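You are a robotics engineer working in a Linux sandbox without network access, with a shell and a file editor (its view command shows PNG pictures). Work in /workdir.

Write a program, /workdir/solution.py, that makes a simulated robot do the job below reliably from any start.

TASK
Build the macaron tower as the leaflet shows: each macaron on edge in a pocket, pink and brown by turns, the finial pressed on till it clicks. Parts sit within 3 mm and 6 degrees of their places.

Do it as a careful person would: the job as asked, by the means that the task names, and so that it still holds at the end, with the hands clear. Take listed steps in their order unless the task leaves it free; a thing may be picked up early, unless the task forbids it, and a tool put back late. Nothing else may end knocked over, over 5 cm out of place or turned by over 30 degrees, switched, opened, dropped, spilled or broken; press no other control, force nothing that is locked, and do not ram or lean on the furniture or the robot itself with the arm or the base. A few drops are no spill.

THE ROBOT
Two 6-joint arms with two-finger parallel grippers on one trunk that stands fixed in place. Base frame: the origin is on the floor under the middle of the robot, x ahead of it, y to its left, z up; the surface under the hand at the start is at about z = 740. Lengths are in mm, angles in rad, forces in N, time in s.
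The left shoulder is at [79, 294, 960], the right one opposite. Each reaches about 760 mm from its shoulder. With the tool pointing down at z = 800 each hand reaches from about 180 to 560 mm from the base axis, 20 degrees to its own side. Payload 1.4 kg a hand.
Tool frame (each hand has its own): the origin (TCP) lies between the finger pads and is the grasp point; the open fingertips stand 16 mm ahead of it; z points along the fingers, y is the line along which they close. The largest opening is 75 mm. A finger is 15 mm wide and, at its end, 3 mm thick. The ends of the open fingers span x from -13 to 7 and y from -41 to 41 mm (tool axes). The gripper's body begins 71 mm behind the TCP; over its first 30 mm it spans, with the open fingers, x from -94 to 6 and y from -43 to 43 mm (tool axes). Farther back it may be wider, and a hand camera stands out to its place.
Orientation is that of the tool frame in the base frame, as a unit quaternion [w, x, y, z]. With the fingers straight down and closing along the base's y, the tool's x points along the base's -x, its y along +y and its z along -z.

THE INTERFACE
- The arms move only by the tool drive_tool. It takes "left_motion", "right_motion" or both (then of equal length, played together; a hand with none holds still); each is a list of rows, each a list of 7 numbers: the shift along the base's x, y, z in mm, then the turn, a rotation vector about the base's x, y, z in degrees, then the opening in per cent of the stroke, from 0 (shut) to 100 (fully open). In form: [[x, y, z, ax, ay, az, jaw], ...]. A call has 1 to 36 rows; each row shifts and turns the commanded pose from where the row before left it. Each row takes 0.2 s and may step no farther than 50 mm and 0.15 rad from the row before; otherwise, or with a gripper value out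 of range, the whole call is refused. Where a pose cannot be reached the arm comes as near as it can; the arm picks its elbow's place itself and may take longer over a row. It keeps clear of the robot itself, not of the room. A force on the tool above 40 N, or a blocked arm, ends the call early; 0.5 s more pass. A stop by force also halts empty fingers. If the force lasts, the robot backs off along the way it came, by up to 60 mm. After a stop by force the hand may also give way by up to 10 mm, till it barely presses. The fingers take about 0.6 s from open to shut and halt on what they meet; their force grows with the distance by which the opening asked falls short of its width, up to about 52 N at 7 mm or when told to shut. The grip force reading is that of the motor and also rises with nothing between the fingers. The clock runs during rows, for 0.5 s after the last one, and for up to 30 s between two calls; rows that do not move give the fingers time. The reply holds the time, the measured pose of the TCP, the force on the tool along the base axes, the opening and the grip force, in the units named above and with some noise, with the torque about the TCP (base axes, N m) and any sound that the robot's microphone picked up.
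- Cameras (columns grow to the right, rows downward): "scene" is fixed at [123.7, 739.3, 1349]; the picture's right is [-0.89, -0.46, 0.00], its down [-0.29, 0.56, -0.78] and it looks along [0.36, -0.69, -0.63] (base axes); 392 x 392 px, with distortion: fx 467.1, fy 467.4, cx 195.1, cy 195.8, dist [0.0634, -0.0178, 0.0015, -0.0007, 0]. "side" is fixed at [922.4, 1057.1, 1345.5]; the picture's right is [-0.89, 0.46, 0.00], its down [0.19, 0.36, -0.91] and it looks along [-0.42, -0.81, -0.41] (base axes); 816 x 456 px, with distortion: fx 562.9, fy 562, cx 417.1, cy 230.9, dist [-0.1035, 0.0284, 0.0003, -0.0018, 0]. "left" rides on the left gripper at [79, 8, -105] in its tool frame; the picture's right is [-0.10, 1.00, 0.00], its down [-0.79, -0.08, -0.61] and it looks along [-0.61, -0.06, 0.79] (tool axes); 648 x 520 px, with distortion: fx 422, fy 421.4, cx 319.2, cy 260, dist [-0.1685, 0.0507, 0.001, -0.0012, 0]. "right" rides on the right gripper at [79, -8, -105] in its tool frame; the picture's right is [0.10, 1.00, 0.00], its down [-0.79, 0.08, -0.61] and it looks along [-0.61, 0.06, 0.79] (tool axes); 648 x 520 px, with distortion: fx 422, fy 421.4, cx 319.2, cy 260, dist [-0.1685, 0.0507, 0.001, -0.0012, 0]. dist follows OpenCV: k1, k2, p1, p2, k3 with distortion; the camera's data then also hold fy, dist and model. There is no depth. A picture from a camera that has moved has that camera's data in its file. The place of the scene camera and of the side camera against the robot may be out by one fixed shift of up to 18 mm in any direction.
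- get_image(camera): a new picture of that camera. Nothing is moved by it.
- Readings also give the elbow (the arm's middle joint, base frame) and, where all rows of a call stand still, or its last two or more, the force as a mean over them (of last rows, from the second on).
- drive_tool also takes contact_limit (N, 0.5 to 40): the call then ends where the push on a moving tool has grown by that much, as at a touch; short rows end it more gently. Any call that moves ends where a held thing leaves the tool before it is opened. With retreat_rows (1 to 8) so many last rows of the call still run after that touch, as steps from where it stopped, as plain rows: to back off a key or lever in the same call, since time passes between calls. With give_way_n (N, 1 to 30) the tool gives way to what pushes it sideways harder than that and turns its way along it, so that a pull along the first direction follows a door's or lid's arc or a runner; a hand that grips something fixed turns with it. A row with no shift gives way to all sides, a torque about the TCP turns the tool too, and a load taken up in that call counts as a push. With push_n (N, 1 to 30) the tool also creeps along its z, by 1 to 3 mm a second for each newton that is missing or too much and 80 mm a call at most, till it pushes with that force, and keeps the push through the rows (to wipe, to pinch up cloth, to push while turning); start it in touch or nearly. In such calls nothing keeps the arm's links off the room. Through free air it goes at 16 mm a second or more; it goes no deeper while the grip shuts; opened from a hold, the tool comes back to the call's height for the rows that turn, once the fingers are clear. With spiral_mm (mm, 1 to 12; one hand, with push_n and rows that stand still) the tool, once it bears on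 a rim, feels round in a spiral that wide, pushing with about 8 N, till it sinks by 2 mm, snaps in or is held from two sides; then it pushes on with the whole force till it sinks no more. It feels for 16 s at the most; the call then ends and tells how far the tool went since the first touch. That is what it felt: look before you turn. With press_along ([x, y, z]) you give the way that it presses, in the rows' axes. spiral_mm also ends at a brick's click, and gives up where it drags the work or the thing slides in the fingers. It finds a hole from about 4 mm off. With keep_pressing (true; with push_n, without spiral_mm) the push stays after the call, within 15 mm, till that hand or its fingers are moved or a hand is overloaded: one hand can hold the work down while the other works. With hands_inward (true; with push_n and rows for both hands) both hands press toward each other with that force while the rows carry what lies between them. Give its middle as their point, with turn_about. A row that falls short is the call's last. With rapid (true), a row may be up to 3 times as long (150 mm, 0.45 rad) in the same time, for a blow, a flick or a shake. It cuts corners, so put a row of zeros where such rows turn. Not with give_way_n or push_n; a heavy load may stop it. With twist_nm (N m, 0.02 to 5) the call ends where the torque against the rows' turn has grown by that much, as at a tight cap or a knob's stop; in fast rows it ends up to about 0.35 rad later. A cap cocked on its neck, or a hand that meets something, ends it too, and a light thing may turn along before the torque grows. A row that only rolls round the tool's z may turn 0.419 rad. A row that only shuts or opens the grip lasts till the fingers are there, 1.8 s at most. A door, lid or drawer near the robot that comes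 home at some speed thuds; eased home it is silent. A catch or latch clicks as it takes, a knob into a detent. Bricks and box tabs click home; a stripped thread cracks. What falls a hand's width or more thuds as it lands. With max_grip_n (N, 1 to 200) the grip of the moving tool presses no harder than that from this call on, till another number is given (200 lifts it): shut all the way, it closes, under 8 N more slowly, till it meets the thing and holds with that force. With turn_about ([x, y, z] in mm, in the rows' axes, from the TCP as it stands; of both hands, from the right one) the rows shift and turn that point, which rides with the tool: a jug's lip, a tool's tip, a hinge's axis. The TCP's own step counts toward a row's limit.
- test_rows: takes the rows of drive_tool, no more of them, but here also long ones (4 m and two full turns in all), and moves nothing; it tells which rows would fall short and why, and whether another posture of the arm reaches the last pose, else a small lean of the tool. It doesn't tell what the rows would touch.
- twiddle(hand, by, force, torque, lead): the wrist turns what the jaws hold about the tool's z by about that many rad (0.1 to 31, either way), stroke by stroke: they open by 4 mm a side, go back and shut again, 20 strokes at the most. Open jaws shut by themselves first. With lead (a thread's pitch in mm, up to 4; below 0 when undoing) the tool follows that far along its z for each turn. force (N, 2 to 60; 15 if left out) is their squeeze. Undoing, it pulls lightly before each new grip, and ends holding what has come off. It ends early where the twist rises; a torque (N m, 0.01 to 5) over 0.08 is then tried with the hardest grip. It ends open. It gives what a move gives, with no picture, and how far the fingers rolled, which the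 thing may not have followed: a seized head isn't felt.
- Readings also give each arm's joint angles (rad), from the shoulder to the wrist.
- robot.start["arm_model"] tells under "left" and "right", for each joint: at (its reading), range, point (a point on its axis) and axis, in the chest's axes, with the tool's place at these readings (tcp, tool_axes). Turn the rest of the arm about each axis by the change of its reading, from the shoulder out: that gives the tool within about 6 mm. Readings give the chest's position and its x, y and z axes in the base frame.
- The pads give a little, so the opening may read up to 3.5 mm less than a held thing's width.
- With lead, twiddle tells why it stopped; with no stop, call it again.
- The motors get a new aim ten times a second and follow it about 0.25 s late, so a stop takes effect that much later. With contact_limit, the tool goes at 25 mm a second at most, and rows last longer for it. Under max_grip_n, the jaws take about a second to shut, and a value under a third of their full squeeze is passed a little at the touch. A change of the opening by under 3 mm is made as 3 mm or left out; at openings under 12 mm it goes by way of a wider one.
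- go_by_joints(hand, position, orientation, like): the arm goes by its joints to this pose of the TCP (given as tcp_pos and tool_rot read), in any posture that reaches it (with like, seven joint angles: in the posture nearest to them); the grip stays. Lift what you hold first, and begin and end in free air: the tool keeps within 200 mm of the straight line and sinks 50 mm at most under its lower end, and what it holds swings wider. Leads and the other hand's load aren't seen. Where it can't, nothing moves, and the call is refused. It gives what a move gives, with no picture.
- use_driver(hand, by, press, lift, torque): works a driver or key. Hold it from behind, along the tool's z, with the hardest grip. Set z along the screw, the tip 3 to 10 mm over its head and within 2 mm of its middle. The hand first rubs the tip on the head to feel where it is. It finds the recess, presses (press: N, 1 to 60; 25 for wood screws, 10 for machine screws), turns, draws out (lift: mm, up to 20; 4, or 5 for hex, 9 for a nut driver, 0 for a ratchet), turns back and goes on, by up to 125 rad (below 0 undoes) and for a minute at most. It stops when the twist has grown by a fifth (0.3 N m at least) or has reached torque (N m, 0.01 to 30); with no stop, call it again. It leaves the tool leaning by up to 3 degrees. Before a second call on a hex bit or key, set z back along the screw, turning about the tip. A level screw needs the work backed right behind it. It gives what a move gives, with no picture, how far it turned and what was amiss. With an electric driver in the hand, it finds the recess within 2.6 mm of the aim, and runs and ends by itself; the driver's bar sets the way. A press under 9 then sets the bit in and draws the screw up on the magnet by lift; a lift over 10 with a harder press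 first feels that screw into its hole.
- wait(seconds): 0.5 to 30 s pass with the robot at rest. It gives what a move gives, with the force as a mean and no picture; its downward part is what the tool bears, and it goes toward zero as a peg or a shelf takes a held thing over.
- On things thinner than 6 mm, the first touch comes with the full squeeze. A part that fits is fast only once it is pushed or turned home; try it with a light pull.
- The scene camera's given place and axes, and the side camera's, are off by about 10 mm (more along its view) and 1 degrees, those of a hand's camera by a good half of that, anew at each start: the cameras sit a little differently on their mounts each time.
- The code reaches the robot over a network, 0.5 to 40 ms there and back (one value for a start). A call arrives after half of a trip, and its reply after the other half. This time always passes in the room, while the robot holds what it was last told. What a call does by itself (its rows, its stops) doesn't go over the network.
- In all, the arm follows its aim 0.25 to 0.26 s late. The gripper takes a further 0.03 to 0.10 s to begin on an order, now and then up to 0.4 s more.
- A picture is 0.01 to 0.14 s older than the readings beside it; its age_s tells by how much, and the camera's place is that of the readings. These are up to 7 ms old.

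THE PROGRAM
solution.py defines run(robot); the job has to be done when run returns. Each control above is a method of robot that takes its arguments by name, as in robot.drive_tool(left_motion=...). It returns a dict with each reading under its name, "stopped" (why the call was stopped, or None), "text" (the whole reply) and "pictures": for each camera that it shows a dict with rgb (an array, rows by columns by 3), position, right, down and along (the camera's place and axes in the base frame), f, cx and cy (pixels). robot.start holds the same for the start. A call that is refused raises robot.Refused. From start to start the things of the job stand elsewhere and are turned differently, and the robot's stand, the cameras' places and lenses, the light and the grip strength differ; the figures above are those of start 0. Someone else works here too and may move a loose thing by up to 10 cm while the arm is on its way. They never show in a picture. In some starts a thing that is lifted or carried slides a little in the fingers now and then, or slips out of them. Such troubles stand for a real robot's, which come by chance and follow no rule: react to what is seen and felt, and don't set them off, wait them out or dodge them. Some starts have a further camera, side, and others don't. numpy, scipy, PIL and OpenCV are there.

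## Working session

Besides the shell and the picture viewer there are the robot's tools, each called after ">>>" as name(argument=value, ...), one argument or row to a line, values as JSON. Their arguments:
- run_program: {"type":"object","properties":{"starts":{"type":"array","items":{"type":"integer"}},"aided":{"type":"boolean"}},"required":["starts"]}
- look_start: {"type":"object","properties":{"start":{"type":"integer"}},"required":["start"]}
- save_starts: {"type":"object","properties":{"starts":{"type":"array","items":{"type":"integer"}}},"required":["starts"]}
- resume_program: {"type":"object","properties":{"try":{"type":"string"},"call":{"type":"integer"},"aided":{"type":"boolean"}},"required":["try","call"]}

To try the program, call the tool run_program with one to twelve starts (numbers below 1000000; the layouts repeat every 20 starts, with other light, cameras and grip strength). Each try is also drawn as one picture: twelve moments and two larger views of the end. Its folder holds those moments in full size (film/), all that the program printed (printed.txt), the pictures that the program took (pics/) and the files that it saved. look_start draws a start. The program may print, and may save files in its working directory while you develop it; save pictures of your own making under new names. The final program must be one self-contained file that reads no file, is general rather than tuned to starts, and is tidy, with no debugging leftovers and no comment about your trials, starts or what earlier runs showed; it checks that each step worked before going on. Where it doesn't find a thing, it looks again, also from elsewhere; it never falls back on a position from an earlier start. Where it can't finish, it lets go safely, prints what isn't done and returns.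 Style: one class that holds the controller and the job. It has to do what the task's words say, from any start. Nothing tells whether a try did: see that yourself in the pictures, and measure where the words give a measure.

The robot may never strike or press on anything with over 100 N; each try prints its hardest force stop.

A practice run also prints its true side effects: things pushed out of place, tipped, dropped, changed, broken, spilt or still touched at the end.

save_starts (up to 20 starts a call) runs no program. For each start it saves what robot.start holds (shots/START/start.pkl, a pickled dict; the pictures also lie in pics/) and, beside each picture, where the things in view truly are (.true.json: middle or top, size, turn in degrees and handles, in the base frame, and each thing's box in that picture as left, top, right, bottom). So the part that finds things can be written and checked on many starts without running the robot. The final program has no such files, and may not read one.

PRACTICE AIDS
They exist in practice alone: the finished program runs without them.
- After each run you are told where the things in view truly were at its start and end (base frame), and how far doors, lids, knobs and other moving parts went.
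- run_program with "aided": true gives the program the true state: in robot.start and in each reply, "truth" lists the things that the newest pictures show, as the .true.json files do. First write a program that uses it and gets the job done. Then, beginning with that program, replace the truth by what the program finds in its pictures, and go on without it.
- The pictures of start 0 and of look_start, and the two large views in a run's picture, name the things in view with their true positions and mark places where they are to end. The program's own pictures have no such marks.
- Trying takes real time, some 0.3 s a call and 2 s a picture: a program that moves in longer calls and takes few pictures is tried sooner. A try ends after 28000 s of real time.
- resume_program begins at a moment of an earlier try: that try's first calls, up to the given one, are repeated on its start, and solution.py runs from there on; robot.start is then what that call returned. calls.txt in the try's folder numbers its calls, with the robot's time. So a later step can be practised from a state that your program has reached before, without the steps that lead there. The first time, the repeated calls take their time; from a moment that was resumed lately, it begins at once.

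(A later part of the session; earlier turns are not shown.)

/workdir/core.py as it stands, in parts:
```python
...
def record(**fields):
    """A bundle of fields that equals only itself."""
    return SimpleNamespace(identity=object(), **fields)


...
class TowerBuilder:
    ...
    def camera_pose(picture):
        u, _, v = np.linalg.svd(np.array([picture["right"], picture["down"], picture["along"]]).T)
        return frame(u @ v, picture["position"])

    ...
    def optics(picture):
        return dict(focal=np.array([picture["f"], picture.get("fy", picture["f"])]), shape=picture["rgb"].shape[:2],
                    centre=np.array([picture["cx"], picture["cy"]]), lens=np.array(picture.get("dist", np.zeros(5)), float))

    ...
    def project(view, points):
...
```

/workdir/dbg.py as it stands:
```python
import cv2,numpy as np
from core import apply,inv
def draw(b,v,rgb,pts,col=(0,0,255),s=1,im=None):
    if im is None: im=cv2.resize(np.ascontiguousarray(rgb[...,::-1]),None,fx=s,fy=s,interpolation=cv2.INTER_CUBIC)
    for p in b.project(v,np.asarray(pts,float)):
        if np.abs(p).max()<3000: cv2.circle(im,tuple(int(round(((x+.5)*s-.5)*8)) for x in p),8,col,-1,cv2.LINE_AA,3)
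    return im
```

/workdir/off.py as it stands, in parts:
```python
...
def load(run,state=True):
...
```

```bash
cd /workdir && cat src/80_job* src/90_run*; cat dev.py e7.py go.sh mk.sh sm.sh r.sh
```

```text
    # ---------------------------------------------------------------- the job

    def seat(self, tier, pocket):
        """The pose of a macaron in this pocket."""
        return tier.pose @ frame(pocket * tier.pitch * Z) @ lying((tier.ring, 0, self.RADIUS), 0)

    def settle(self, macaron, tier, view=None):
        """Counts a macaron to the tower if it stands in a pocket for its colour, for all that a picture can tell."""
        pocket = self.pocket_of(macaron, tier)
        seat, place = self.seat(tier, pocket), macaron.pose[:3, 3]
        offset = inv(seat) @ macaron.pose
        sits = macaron.colour == tier.colours[pocket % len(tier.colours)] and norm(offset[:3, 3]) < 7 and norm(offset[:2, 2]) < 8 * DEG
        self.log("RESULT", offset[:3, 3] * [-1, 1, 1], offset[:2, 2] / DEG) if view else 0
        self.tower = [member for member in self.tower if member is not macaron] + [macaron] * bool(sits)
        if sits:
            place = self.point_at(view, self.project(view, place), seat[2, 3]) if view else place
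            macaron.pose = seat @ shift(np.clip(apply(inv(seat), place), -self.PLAY, self.PLAY))
        return sits

    @staticmethod
    def pocket_of(macaron, tier):
        return round(heading(apply(inv(tier.pose), macaron.pose[:3, 3])) / tier.pitch) % tier.pockets

    def centre(self, tier):
        """Slides the large tier over the table to where both arms can work on it."""
        self.tower = self.tower or [tier]
        here, macarons = tier.pose[:3, 3], [part.pose[0, 3] for part in self.parts if part.colour != "gold"]
        others = [other for other in self.things if other not in self.tower]
        spots = self.free_spots(tier, tier.rim + 8)
        spots = spots[spots[:, 0] > max(315, min(macarons) + 55)]
        strain = np.maximum(norm(spots - self.left.base, axis=1) - 25, norm(spots - self.right.base, axis=1))
        for spot in spots[np.argsort(strain)][:40]:
            if norm((spot - here)[:2]) < 25:
                break
            room = self.distance(np.linspace((*here[:2], self.table + 2), spot + 2 * Z, 30), others)
            way = room.min() > min(tier.rim + 4, room[0] - 1) and self.plan([tier], shift(spot + tier.base * Z) @ frame(tier.pose[:3, :3]))
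            if way:
                self.take(way)
                self.follow(way.arm, self.straight(way.arm, self.hand_at(way.arm), way.put.hand), pace=14)
                self.let_go(way.arm, 10)
                view = self.look(way.arm)
                if not self.respot(tier, view):
                    self.lose(tier)
                return False
        return True

    def fill(self, tier):
        """Stands a macaron in the hardest of the tier's empty pockets; true once all are seen to be filled."""
        for part in self.parts:
            if part.colour in tier.colours and part not in self.tower:
                self.settle(part, tier)
        empty = set(range(tier.pockets)) - {self.pocket_of(rider, tier) for rider in self.riders(tier)}
        if not empty:
            return self.inspect(tier)
        loose = {k: self.loose(tier.colours[k % len(tier.colours)]) for k in empty}
        strays = [part for k in empty for part in loose[k] if self.distance(part.pose[:3, 3], [tier]) < 25]
        if strays:
            loose = {k: strays[:1] for k in empty if strays[0] in loose[k]}
        ways = {k: self.plan(loose[k], self.seat(tier, k)) for k in loose}
        pocket = max(ways, key=lambda k: ways[k].cost if ways[k] else -1)
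        way = self.route(loose[pocket], self.seat(tier, pocket))
        if way:
            self.stand(way, tier)
        return False

    def loose(self, colour):
        """The parts of this colour that aren't on the tower yet; that there is none is an error."""
        parts = [part for part in self.of_colour(colour) if part not in self.tower]
        if not parts:
            self.lose(self.make_part(colour, (self.of_colour(colour) or self.tiers)[-1].pose))
            raise RuntimeError(f"a {self.missing[-1].name} is missing")
        return parts

    def stand(self, way, tier):
        """Lowers a macaron into its pocket, and checks that it stands there."""
        arm, macaron = way.arm, way.thing
        self.carry(way)
        self.approach(arm, self.steer(way, tier), (26, 17, 14))
        self.approach(arm, self.steer(way, tier, first=False), (10, 6, 3, 0.5))
        self.let_go(arm)
        view = self.look(arm)
        self.refit(tier, view)
        if not self.examine(macaron, tier, view):
            self.lose(macaron)
        if macaron not in self.tower:
            raise RuntimeError(f"the {macaron.name} doesn't stand in its pocket")

    def examine(self, macaron, tier, view):
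        """Finds whether a macaron stands in its pocket or has tipped to either side; false if the picture doesn't tell."""
        seat, hiders = self.seat(tier, self.pocket_of(macaron, tier)), self.hiders(macaron, view)
        fits = [self.fit_outline(macaron, view, seat @ frame(tip * Y, 8 * tip * Z), np.repeat([4, 0.1], 3), 6, hiders)
                for tip in (0, 0.85, -0.85)]
        best = max(fits, key=lambda fit: fit.good * fit.support * fit.share ** 2)
        self.log("examine", macaron.name, [(int(fit.support), round(float(fit.share), 2)) for fit in fits])
        told = best.good and best.support > 45 and best.share > (0.72 if best is fits[0] else 0.85)
        if told:
            macaron.pose = best.pose
            self.settle(macaron, tier, view)
        return told

    def inspect(self, tier):
        """Looks the tier over from above, till each macaron was seen well; true if none has left its pocket."""
        unseen, last = self.riders(tier), self.way.arm
        for arm, roll in ((last, 0), (last, 1.3), (last, -1.3), (self.other(last), 0)):
            view = unseen and self.watch(arm, tier, 250, roll, -0.3)
            if view:
                self.confirm(tier, view)
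                unseen = [macaron for macaron in unseen if not self.examine(macaron, tier, view)]
                for macaron in list(unseen):
                    share = self.filled(macaron, view)
                    if share is not None and share < 0.2:
                        self.lose(macaron)
                        unseen.remove(macaron)
        return len(self.riders(tier)) == tier.pockets

    def push(self, arm, goal, force, step=np.zeros(6)):
        """Presses straight down with this force while making a step; tells how far above the goal the hand stays."""
        self.drive(arm, [step / 2] * 2 + [np.zeros(6)] * 2, push_n=force, press_along=[0, 0, -1])
        self.log("pressed", force, gap(goal, self.hand_at(arm)) * np.repeat([1, 1 / DEG], 3), self.reply[arm.name + "_wrist_force"], arm.width)
        return self.hand_at(arm)[2, 3] - goal[2, 3]

    def put_on_peg(self, way, tier=None):
        """Lowers what the hand holds onto a peg; where it only stands on the peg's top, tries again a little aside."""
        arm, self.clicked = way.arm, False
        for far, turn in [(0, 0), (0, 0), *itertools.product((2.7, 4.5), (0, 3, 1, 4, 2, 5))]:
            goal = shift(apply(frame(turn * np.pi / 3 * Z), far * X)) @ self.steer(way, tier, first=False)
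            self.approach(arm, goal, (20, 16, 13, 11))
            if self.push(arm, goal, self.FEEL) < 7 or self.clicked:
                return goal
            self.push(arm, goal, 1)
            self.approach(arm, goal, (19, 25))
        raise RuntimeError(f"the {way.thing.name} doesn't go onto the peg")

    def click_home(self, arm, goal):
        """Pushes harder and harder, setting the hand straight again as it gives way, and eases off after the click."""
        for force in (self.PRESS / 2, self.PRESS, self.PRESS, self.PRESS):
            if not self.clicked:
                self.push(arm, goal, force, gap(self.hand_at(arm), goal) * [0.7, 0.7, 0, 0.7, 0.7, 0])
        self.push(arm, goal, 1)
        if not self.clicked:
            raise RuntimeError("the finial didn't click")

    def stack(self, tier):
        """Sets a tier on the peg of the one below, which is looked at past the held tier's rim; true once it sits."""
        below = self.tiers[self.tiers.index(tier) - 1]
        goal = below.pose @ shift(0, 0, self.COLUMN_TOP + tier.base)
        offset = inv(goal) @ tier.pose
        turn = min((heading(pose[:, 0]) for pose in offset @ spins(tier.pitch)), key=lambda yaw: abs(wrap(yaw, np.pi / 2)))
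        self.log("STACKED", offset[:3, 3], offset[:2, 2] / DEG, wrap(turn, tier.notch) / DEG)
        if norm(offset[:3, 3] * [1, 1, 1.5]) < 10 and norm(offset[:2, 2]) < 4 * DEG and abs(wrap(turn, tier.notch)) < 5 * DEG:
            tier.pose = goal @ frame(turn * Z)
            self.tower.append(tier)
            return True
        way = self.route([tier], goal, self.FEEL)
        if not way:
            return False
        arm, hover = way.arm, shift(self.HOVER * Z)

        def room(aside):
            q = self.readings_for(arm, hover @ way.put.hand @ shift(aside * Y))
            return min(self.slack(arm, q) * 200, self.clearance(arm, [q], self.hand_points(arm, way.grasp.width), [tier])[0])

        self.carry(way, max((below.rim + 10, -below.rim - 10), key=room))
        goal = self.steer(way, below)
        self.follow(arm, self.straight(arm, self.hand_at(arm), hover @ goal), pace=20)
        check(self, "over" + tier.name[0])
        self.approach(arm, goal, (32, 26))
        self.push(arm, self.put_on_peg(way), 1)
        self.let_go(arm, 9)
        tier.pose = way.goal @ frame(heading((inv(way.goal) @ tier.pose)[:, 0]) * Z)
        self.confirm(tier, self.look(arm))
        return False

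    def crown(self, tier):
        """Presses the finial onto the top tier's peg; true once it has clicked home."""
        way = self.route(self.loose("gold"), tier.pose @ shift(0, 0, self.COLUMN_TOP + self.FINIAL / 2), self.PRESS)
        if not way:
            return False
        self.carry(way)
        self.drive(way.arm, [np.zeros(6)] * 3, max_grip_n=200)
        self.approach(way.arm, self.steer(way, tier), (30, 24))
        check(self, "overf")
        self.click_home(way.arm, self.put_on_peg(way, tier))
        self.let_go(way.arm, 7)
        self.tower.append(way.thing)
        return True

    def insist(self, step, *arguments):
        """Repeats a step till it is done, recovering from what goes wrong on the way and shunning the postures of it."""
        troubles = 0
        for _ in range(60):
            try:
                self.recover()
                if step(*arguments):
                    return
            except (RuntimeError, self.robot.Refused) as trouble:
                self.log("TROUBLE", trouble)
                troubles += 1
                if troubles > 9:
                    raise
                if self.way:
                    self.shunned += [(self.way.arm, hold.postures[0]) for hold in (self.way.take, self.way.put)]
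        raise RuntimeError("the step never came to an end")

    def steps(self):
        """The job in the leaflet's order: what each step is called, its method and what that works on."""
        large, medium, small = self.tiers
        return [("finding the parts", self.survey), ("placing the large tier", self.centre, large),
                ("the pink and brown macarons", self.fill, large), ("the medium tier", self.stack, medium),
                ("the green macarons", self.fill, medium), ("the small tier", self.stack, small),
                ("the yellow macarons", self.fill, small), ("the finial", self.crown, small),
                ("the last look", self.fill, small)]

    def build(self):
        """Does the job as far as it can be done, and leaves both hands empty and raised."""
        steps = self.steps()
        try:
            while steps:
                self.insist(*steps[0][1:])
                steps.pop(0)
            print("The tower is built.")
        except (RuntimeError, ValueError, self.robot.Refused) as trouble:
            print(f"Stopped because {trouble}. Not done: {', '.join(step[0] for step in steps)}.")
        for arm, action in itertools.product(self.arms, (self.empty_hand, self.park)):
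            try:
                action(arm)
            except (RuntimeError, ValueError, self.robot.Refused) as trouble:
                print(f"The {arm.name} hand may not be clear: {trouble}.")


def run(robot):
    TowerBuilder(robot).build()


# ---- development only
import pickle, time, sys, traceback
np.set_printoptions(precision=2,suppress=True,linewidth=200)
class Rec:
    def __init__(s,robot):
        s.r=robot; s.Refused=robot.Refused; s.start=robot.start; s.calls=[]; s.f=open('log.txt','w'); s.pics=0; s.base=0; s.clock=0
    def log(s,*a): print('[%d p%d %.0fs]'%(len(s.calls),s.pics,s.clock),*[('%.2f'%x if isinstance(x,(float,np.floating)) else x) for x in a],file=s.f,flush=True)
    def __getattr__(s,n):
        f=getattr(s.r,n)
        def call(**k):
            r=f(**k)
            c={a:b for a,b in r.items() if a not in('pictures',)}
            c['pictures']={cn:{a:b for a,b in p.items() if a!='rgb'} for cn,p in r.get('pictures',{}).items()}
            for cn,p in r.get('pictures',{}).items():
                s.pics+=1; c['pictures'][cn]['png']=cv2.imencode('.png',p['rgb'],[cv2.IMWRITE_PNG_COMPRESSION,1])[1]
            s.calls.append((n,k,c)); s.clock=r.get('clock',s.clock)
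            odd=[l for l in r['text'].split('\n') if l and not l.startswith(('left_','right_','clock','chest','taken','left joints allow','right joints allow'))]
            odd=[l for l in odd if 'joints allow' not in l]
            if odd and n!='get_image': s.log('TEXT',odd)
            return r
        return call
    def save(s,b=None):
        st=None if b is None else dict(arms={a.name:(a.errors,a.eye) for a in b.arms},table=b.table,things=[(t.name,t.colour,t.pose) for t in b.tiers+b.parts],full={k:v for k,v in vars(b).items() if k not in('robot','log','reply') and not callable(v)})
        pickle.dump((s.start,s.calls,st),open('rec.pkl','wb'))
def check(b,tag):
    d={k:v for k,v in vars(b).items() if k not in('robot','log','reply') and not callable(v)}
    pickle.dump(d,open('ck_%s_%d.pkl'%(tag,len(b.robot.calls)+b.robot.base),'wb'))
def restore(robot,f):
    R=Rec(robot); b=TowerBuilder.__new__(TowerBuilder); vars(b).update(pickle.load(open('/workdir/runs/'+f,'rb'))); b.robot=R; b.log=R.log; b.reply=robot.start
    R.base=int(f.split('_')[-1][:-4])
    b.clicked=False
    for k,t in enumerate(b.tiers):
        n=b.make_tier(t.name); n.pose=t.pose; n.identity=t.identity; vars(t).update(vars(n))
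    for p in b.parts:
        if p.colour=='gold': n=b.make_part('gold',p.pose); n.identity=p.identity; vars(p).update(vars(n))
    if not hasattr(b,'shunned'):
        b.way=None; b.shunned=[]
        b.parts=[b.make_part('gold',p.pose+shift(0,0,b.table+11.5-p.pose[2,3])-np.eye(4)) if p.colour=='gold' else p for p in b.parts]
    return R,b
def make(robot):
    R=Rec(robot); b=TowerBuilder(R); b.log=R.log; return R,b
NAMES=['survey','centre','large','stackm','medium','stacks','small','crown','last']
def run(robot):
    spec=RESUME
    R,b=restore(robot,spec[0]) if spec else make(robot)
    try:
        for name,step in list(zip(NAMES,b.steps()))[spec[1] if spec else 0:spec[2] if spec else 9]:
            b.insist(*step[1:])
            b.log('DONE',name,b.tiers[0].pose[:3,3])
            check(b,name)
        for a in b.arms: b.park(a)
        print('BUILT')
    except Exception: b.log(traceback.format_exc()); print('EXC')
    finally: R.save(b)
#!/bin/bash
# usage: go.sh ['RUN/ck.pkl',from,to]
cd /workdir; echo "RESUME=${1:-None}" > v/resume.py; ./mk.sh dev.py v/resume.py e7.py
#!/bin/bash
# usage: mk.sh [extra files]  -> solution.py ; core.py is the class alone (for offline work)
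cd /workdir; cat src/[0-8]*.py > core.py
if [ $# -gt 0 ]; then cat core.py "$@" > solution.py; else cat src/*.py > solution.py; fi
python3 -c "import ast;ast.parse(open('solution.py').read())"
#!/bin/bash
# summary of runs
for r in "$@"; do echo "== $r"; python3 - "$r" <<'P'
import sys,re
L=open(f'/workdir/runs/{sys.argv[1]}/log.txt').read().split('\n')
res=[];ways=[];last=''
for l in L:
    if 'RESULT' in l:
        v=[float(x) for x in re.findall(r'-?\d+\.\d*',l.split('RESULT')[1])]; res.append('%.0f/%.0f'%(max(abs(v[1]),abs(v[2])),max(abs(v[3]),abs(v[4]))))
    elif ' WAY ' in l:
        w=l.split(' WAY ')[1]; t=w.split(']')[1].split(); ways.append(w[0].upper()+w.split()[1][0]+('r' if t[1].startswith(('41','39')) else '')+'%.0f'%float(t[0]))
    elif 'STACKED' in l:
        v=[float(x) for x in re.findall(r'-?\d+\.\d*',l.split('STACKED')[1])]
        if abs(v[2])<30: res.append('S%.0f,%.0f,%.0f/%.0f/%.0f'%(*v[:3],max(abs(v[3]),abs(v[4])),v[5]))
    elif 'pressed' in l:
        v=[float(x) for x in re.findall(r'-?\d+\.?\d*',l.split('pressed')[1])]
        if v[0]>1: ways.append('(%.0f:%.0f,%.0f,%.0f)'%tuple(v[:4]))
    elif 'heard: snap' in l: ways.append('SNAP')
    elif re.search('TROUBLE|TEXT|Error|FOUND|DONE (centre|last)',l): print(l[:170]) if l[l.find(']'):][:60]!=last else 0; last=l[l.find(']'):][:60]
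print(*ways);print(*res)
P
done
#!/bin/bash
# r.sh RUN from to [cols]: log lines between these calls
./lg.sh $1 ${4:-190} | awk -F'[][ ]' -v a=$2 -v b=$3 '$2>=a && $2<=b' | grep -v "\] patch\|\] spot\|\] inspect" | uniq
```

```bash
cd /workdir && ls shots | head -30; ls shots/7 shots/7/pics; cat shots/7/pics/000_scene.true.json | head -c 2500; ls runs | tail -15; ls runs/030_start27 | head -30
```

```text
0
1
10
11
12
13
14
15
16
17
18
19
2
3
4
5
6
7
8
9
shots/7:
pics
start.pkl

shots/7/pics:
000_left.json
000_left.png
000_left.true.json
000_right.json
000_right.png
000_right.true.json
000_scene.json
000_scene.png
000_scene.true.json
000_side.json
000_side.png
000_side.true.json
{"time_s": 0.0, "things": [{"name": "large tier", "centre": [451.0, 8.0, 785.0], "size": [196.0, 196.0, 90.0], "yaw": 87.0, "tilt": 0, "foot_top_z": [740.0, 830.0], "box": [131, 176, 203, 231]}, {"name": "pink macaron", "centre": [326.0, 172.0, 765.0], "size": [41.0, 41.0, 22.0], "yaw": -82.0, "tilt": 90, "foot_top_z": [744.0, 785.0], "box": [228, 224, 242, 241]}, {"name": "brown macaron", "centre": [381.0, 179.0, 765.0], "size": [41.0, 41.0, 22.0], "yaw": -82.0, "tilt": 90, "foot_top_z": [744.0, 785.0], "box": [209, 232, 222, 250]}, {"name": "pink macaron", "centre": [317.0, 237.0, 765.0], "size": [41.0, 41.0, 22.0], "yaw": -82.0, "tilt": 90, "foot_top_z": [744.0, 785.0], "box": [243, 242, 257, 260]}, {"name": "brown macaron", "centre": [373.0, 245.0, 765.0], "size": [41.0, 41.0, 22.0], "yaw": -82.0, "tilt": 90, "foot_top_z": [744.0, 785.0], "box": [222, 251, 237, 269]}, {"name": "pink macaron", "centre": [308.0, 302.0, 765.0], "size": [41.0, 41.0, 22.0], "yaw": -82.0, "tilt": 90, "foot_top_z": [744.0, 785.0], "box": [258, 262, 274, 281]}, {"name": "brown macaron", "centre": [364.0, 310.0, 765.0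], "size": [41.0, 41.0, 22.0], "yaw": -82.0, "tilt": 90, "foot_top_z": [744.0, 785.0], "box": [238, 272, 254, 291]}, {"name": "pink macaron", "centre": [299.0, 368.0, 765.0], "size": [41.0, 41.0, 22.0], "yaw": -82.0, "tilt": 90, "foot_top_z": [744.0, 785.0], "box": [276, 284, 293, 305]}, {"name": "brown macaron", "centre": [355.0, 375.0, 765.0], "size": [41.0, 41.0, 22.0], "yaw": -82.0, "tilt": 90, "foot_top_z": [744.0, 785.0], "box": [255, 295, 272, 316]}, {"name": "medium tier", "centre": [533.0, 308.0, 774.0], "size": [154.0, 154.0, 68.0], "yaw": 85.0, "tilt": 0, "foot_top_z": [740.0, 808.0], "box": [138, 279, 210, 347]}, {"name": "green macaron", "centre": [354.0, -282.0, 765.0], "size": [41.0, 41.0, 22.0], "yaw": -87.0, "tilt": 90, "foot_top_z": [744.0, 785.0], "box": [164, 128, 173, 142]}, {"name": "green macaron", "centre": [351.0, -216.0, 765.0], "size": [41.0, 41.0, 22.0], "yaw": -87.0, "tilt": 90, "foot_top_z": [744.0, 785.0], "box": [171, 139, 181, 153]}, {"name": "green macaron", "centre": [347.0, -150.0, 765.0], "size": [41.0, 41.0, 22.0], "yaw": -87.0, "tilt": 90, "foot_top_z": [744.0, 785.0], "box": [179, 151, 189, 165]}, {"name": "green macaron", "centre": [298.0, -284.0, 765.0], "size": [41.0, 41.0, 22.0], "yaw": -87.0, "tilt": 90, "foot_top_z": [744.0, 785.0], "box": [180, 124, 189, 137]}, {"name": "green macaron", "centre": [295.0, -219.0, 765.0]024_start7
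024_start9
025_start0
026_start9
027_start9
028_start9
029_start9
030_start26
030_start27
030_start28
030_start30
030_start32
030_start36
030_start37
030_start39
calls.txt
ck_centre_60.pkl
ck_crown_576.pkl
ck_large_233.pkl
ck_last_579.pkl
ck_medium_389.pkl
ck_overf_565.pkl
ck_overm_243.pkl
ck_overs_462.pkl
ck_small_537.pkl
ck_stackm_264.pkl
ck_stacks_474.pkl
ck_survey_49.pkl
film
film.png
log.txt
pics
printed.txt
rec.pkl
solution.py
```

```bash
cd /workdir && cat off.py sh.py m.py t24.py t41.py; cat runs/030_start27/printed.txt | head -30
```

```text
import pickle,cv2,numpy as np,types,sys
import core
from core import *
np.set_printoptions(precision=2,suppress=True,linewidth=200)
def load(run,state=True):
    start,calls,st=pickle.load(open(f'runs/{run}/rec.pkl','rb'))
    if state and st and 'full' in st:
        b=TowerBuilder.__new__(TowerBuilder); vars(b).update(st['full']); b.robot=types.SimpleNamespace(start=start)
    else:
        b=TowerBuilder(types.SimpleNamespace(start=start))
        if state and st:
            for a in b.arms: a.errors,a.eye=st['arms'][a.name]
            b.table=st['table']
    b.log=print
    b.st=st; b.calls=calls
    return b
def getview(b,i):
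    n,k,r=b.calls[i]; cam=k['camera']; p=dict(r['pictures'][cam]); p['rgb']=cv2.imdecode(p['png'],1)
    a=b.left if cam=='left' else b.right
    for j in range(i,-1,-1):
        if cam+'_width' in b.calls[j][2]: a.width=b.calls[j][2][cam+'_width'];break
    a.q=b.solve(a,b.camera_pose(p)@inv(a.mount)); v=b.make_view(a,p); v.rgb=p['rgb']; v.i=i; return v
def pics(b): return [i for i,c in enumerate(b.calls) if c[0]=='get_image' and c[1]['camera'] in('left','right')]
# sh.py RUN cols scale call... : montage of the pictures taken at these calls
import sys,pickle,cv2,numpy as np
run=sys.argv[1];cols=int(sys.argv[2]);sc=float(sys.argv[3])
start,calls,_=pickle.load(open(f'/workdir/runs/{run}/rec.pkl','rb')); ims=[]
for c in sys.argv[4:]:
    for n,p in calls[int(c)-1][2]['pictures'].items():
        im=cv2.resize(cv2.imdecode(p['png'],1)[...,::-1].copy(),None,fx=sc,fy=sc,interpolation=cv2.INTER_AREA); cv2.putText(im,c+n[0],(3,14),0,0.5,(0,255,255),1); ims.append(im)
h=max(i.shape[0] for i in ims);w=max(i.shape[1] for i in ims); M=np.zeros(((len(ims)+cols-1)//cols*h,cols*w,3),np.uint8)
for k,i in enumerate(ims): M[k//cols*h:k//cols*h+i.shape[0],k%cols*w:k%cols*w+i.shape[1]]=i
cv2.imwrite('/workdir/v/a.jpg',M)
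import sys,cv2,numpy as np
out=sys.argv[1];cols=int(sys.argv[2]);sc=float(sys.argv[3])
ims=[]
for f in sys.argv[4:]:
    im=cv2.imread(f); im=cv2.resize(im,None,fx=sc,fy=sc,interpolation=cv2.INTER_AREA if sc<1 else cv2.INTER_CUBIC)
    cv2.putText(im,f.split('/')[-1][:-4],(3,14),0,0.5,(0,255,255),1); ims.append(im)
h=max(i.shape[0] for i in ims);w=max(i.shape[1] for i in ims)
rows=(len(ims)+cols-1)//cols
M=np.zeros((rows*h,cols*w,3),np.uint8)
for k,i in enumerate(ims): M[k//cols*h:k//cols*h+i.shape[0],k%cols*w:k%cols*w+i.shape[1]]=i
cv2.imwrite(out,M)
from off import *
import time
def ck(f):
    b=TowerBuilder.__new__(TowerBuilder); vars(b).update(pickle.load(open(f,'rb'))); b.log=print; return b
if __name__=='__main__':
  b=ck('/tmp/rp/ck_centre_62.pkl'); L=b.tiers[0]
  for k in range(8):
    P=b.of_colour(L.colours[k%2]); s=b.seat(L,k); o=[]
    for a in b.arms:
        g=b.grasps(P[0])[0]; H=b.holds(a,P[0],s,g); h=b.free_hold(a,P[0],s,28,H)
        o.append((int(norm((s[:3,3]-a.base)[:2])),len(H),h and round(float(h.cost),1)))
    print(k,s[:2,3],o)
  for p in b.parts[:8]:
    a=b.left;H=b.holds(a,p,p.pose,g); h=b.free_hold(a,p,p.pose,32,H); print(p.name,p.pose[:3,3],len(H),h and round(h.cost,1),H and b.clearance(a,H[0].postures,b.hand_points(a,32),[p]))
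from t24 import *
from dbg import draw
import glob
def state(run,n,tag='overf'):
    b=ck(f'runs/{run}/ck_{tag}_{n}.pkl'); start,calls,_=pickle.load(open(f'runs/{run}/rec.pkl','rb')); b.calls=calls; b.robot=types.SimpleNamespace(start=start); return b
def circ(r,z,n=40): return np.array([(r*np.cos(a),r*np.sin(a),z) for a in np.linspace(0,2*np.pi,n,endpoint=False)])
if __name__=='__main__':
  ims=[]
  for run,n in [(x.split(':')[0],int(x.split(':')[1])) for x in sys.argv[1:]]:
    b=state(run,n); v=getview(b,n); arm=v.arm; S=b.tiers[2]
    b.refit(S,v); b.refit_held(arm,v); F=b.hand_at(arm)@arm.grasp
    s=4; im=draw(b,v,v.rgb,apply(S.pose,np.vstack([circ(11,51),circ(11,0),circ(6,51,20),circ(6,63,20),circ(60,0,120)])),(0,0,255),s)
    e=b.outline(v,arm.held,F); draw(b,v,v.rgb,e[0],(0,255,0),s,im); draw(b,v,v.rgb,apply(F,circ(11.5,-18.65+11.5)),(255,0,0),s,im)
    c=(b.project(v,apply(S.pose,[0,0,55]))*s).astype(int); im=im[max(c[1]-380,0):c[1]+520,c[0]-250:c[0]+250]; im=cv2.copyMakeBorder(im,900-len(im),0,0,0,0); ims.append(im)
    print('finial in tier',(inv(S.pose)@F)[:3,2:].T)
  cv2.imwrite('v/a.jpg',np.hstack(ims))
BUILT
```

```bash
cd /workdir && python3 m.py v/a.jpg 5 0.8 $(for i in $(seq 0 19); do echo shots/$i/pics/000_scene.png; done); python3 - <<'E'
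import json,glob
for i in range(20):
    names=set()
    for f in glob.glob(f'/workdir/shots/{i}/pics/*.true.json'):
        for t in json.load(open(f))['things']:
            if 'macaron' not in t['name']: names.add((t['name'],tuple(t['centre'])))
    print(i,sorted(names))
E
```

```text
0 [('large tier', (477.0, 40.0, 785.0)), ('medium tier', (599.0, 363.0, 774.0))]
1 [('large tier', (448.0, -108.0, 785.0)), ('medium tier', (557.0, 109.0, 774.0))]
2 [('large tier', (547.0, 40.0, 785.0)), ('medium tier', (614.0, 313.0, 774.0))]
3 [('large tier', (452.0, 101.0, 785.0)), ('medium tier', (543.0, 345.0, 774.0))]
4 [('large tier', (574.0, -47.0, 785.0)), ('medium tier', (613.0, 217.0, 774.0))]
5 [('large tier', (399.0, -82.0, 785.0)), ('medium tier', (460.0, 201.0, 774.0))]
6 [('large tier', (566.0, -49.0, 785.0)), ('medium tier', (565.0, 217.0, 774.0))]
7 [('large tier', (451.0, 8.0, 785.0)), ('medium tier', (533.0, 308.0, 774.0))]
8 [('large tier', (475.0, 110.0, 785.0)), ('medium tier', (552.0, 339.0, 774.0))]
9 [('large tier', (428.0, 13.0, 785.0)), ('medium tier', (605.0, 289.0, 774.0))]
10 [('large tier', (474.0, -101.0, 785.0)), ('medium tier', (548.0, 190.0, 774.0))]
11 [('large tier', (352.0, 9.0, 785.0)), ('medium tier', (449.0, 291.0, 774.0))]
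12 [('large tier', (394.0, 86.0, 785.0)), ('medium tier', (432.0, 385.0, 774.0))]
13 [('large tier', (462.0, -101.0, 785.0)), ('medium tier', (523.0, 158.0, 774.0))]
14 [('large tier', (362.0, -7.0, 785.0)), ('medium tier', (437.0, 223.0, 774.0))]
15 [('large tier', (454.0, 60.0, 785.0)), ('medium tier', (554.0, 286.0, 774.0))]
16 [('large tier', (486.0, 163.0, 785.0)), ('medium tier', (518.0, 430.0, 774.0))]
17 [('large tier', (493.0, 31.0, 785.0)), ('medium tier', (510.0, 301.0, 774.0))]
18 [('large tier', (313.0, 45.0, 785.0)), ('medium tier', (430.0, 313.0, 774.0))]
19 [('large tier', (478.0, -43.0, 785.0)), ('medium tier', (595.0, 225.0, 774.0))]
```

View /workdir/v/a.jpg

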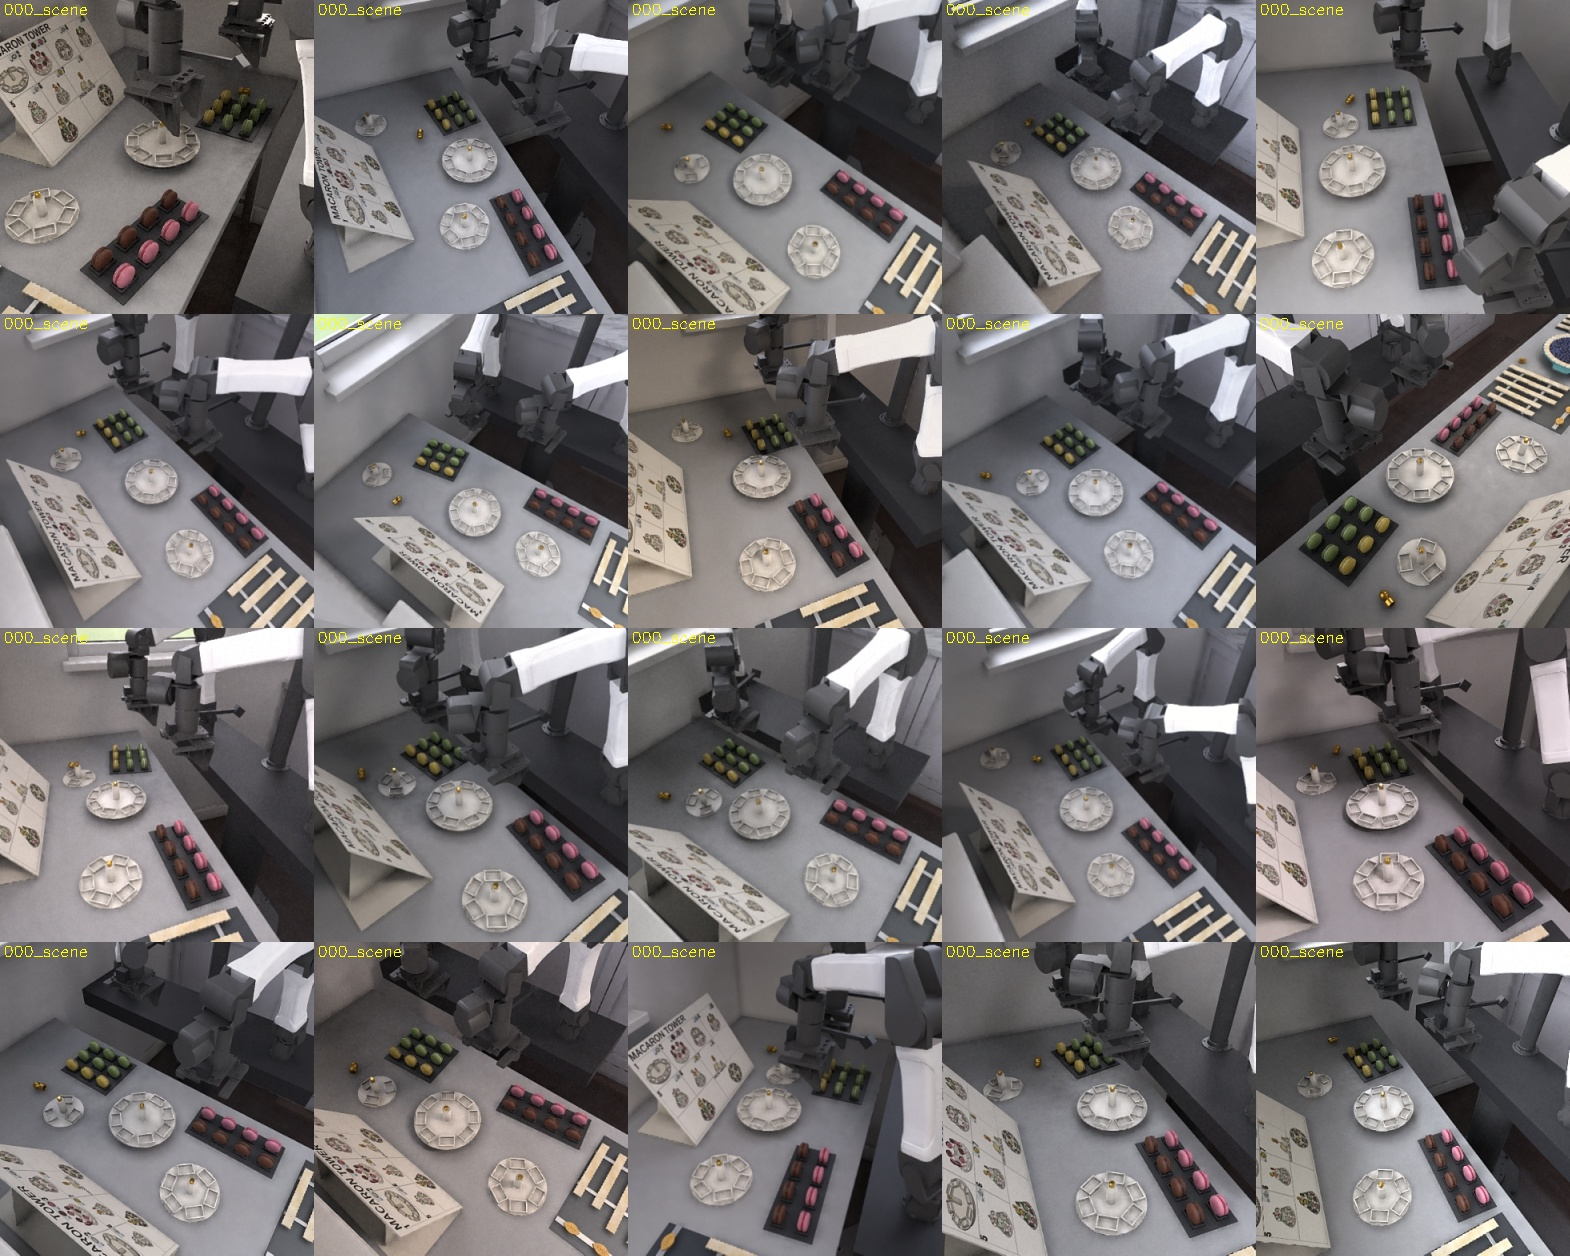

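```bash
cd /workdir && cat > t52.py <<'E'
from off import *
ims=[]
for i in range(20):
    st=pickle.load(open(f'shots/{i}/start.pkl','rb')); p=st['pictures']['scene']
    v=record(pose=TowerBuilder.camera_pose(p),**TowerBuilder.optics(p))
    xs=np.arange(950,150,-2.5); ys=np.arange(550,-650,-2.5)
    P=np.array([[(x,y,740) for y in ys] for x in xs],float)
    px=TowerBuilder.project(v,P).astype(np.float32)
    im=cv2.remap(np.ascontiguousarray(p['rgb'][...,::-1]),px,None,cv2.INTER_LINEAR)
    im=np.clip(im*(150/np.percentile(im[im>0],75)),0,255).astype(np.uint8)
    for x in range(200,950,100): 
        cv2.line(im,(0,int((950-x)/2.5)),(480,int((950-x)/2.5)),(0,255,0) if x!=600 else (0,0,255),1)
    cv2.line(im,(220,0),(220,320),(0,255,0),1)
    cv2.putText(im,str(i),(3,18),0,0.7,(0,255,255),2); ims.append(im)
cv2.imwrite('v/a.jpg',np.vstack([np.hstack(ims[k:k+4]) for k in range(0,20,4)]))
E
python3 t52.py
```

```text
(no output)
```

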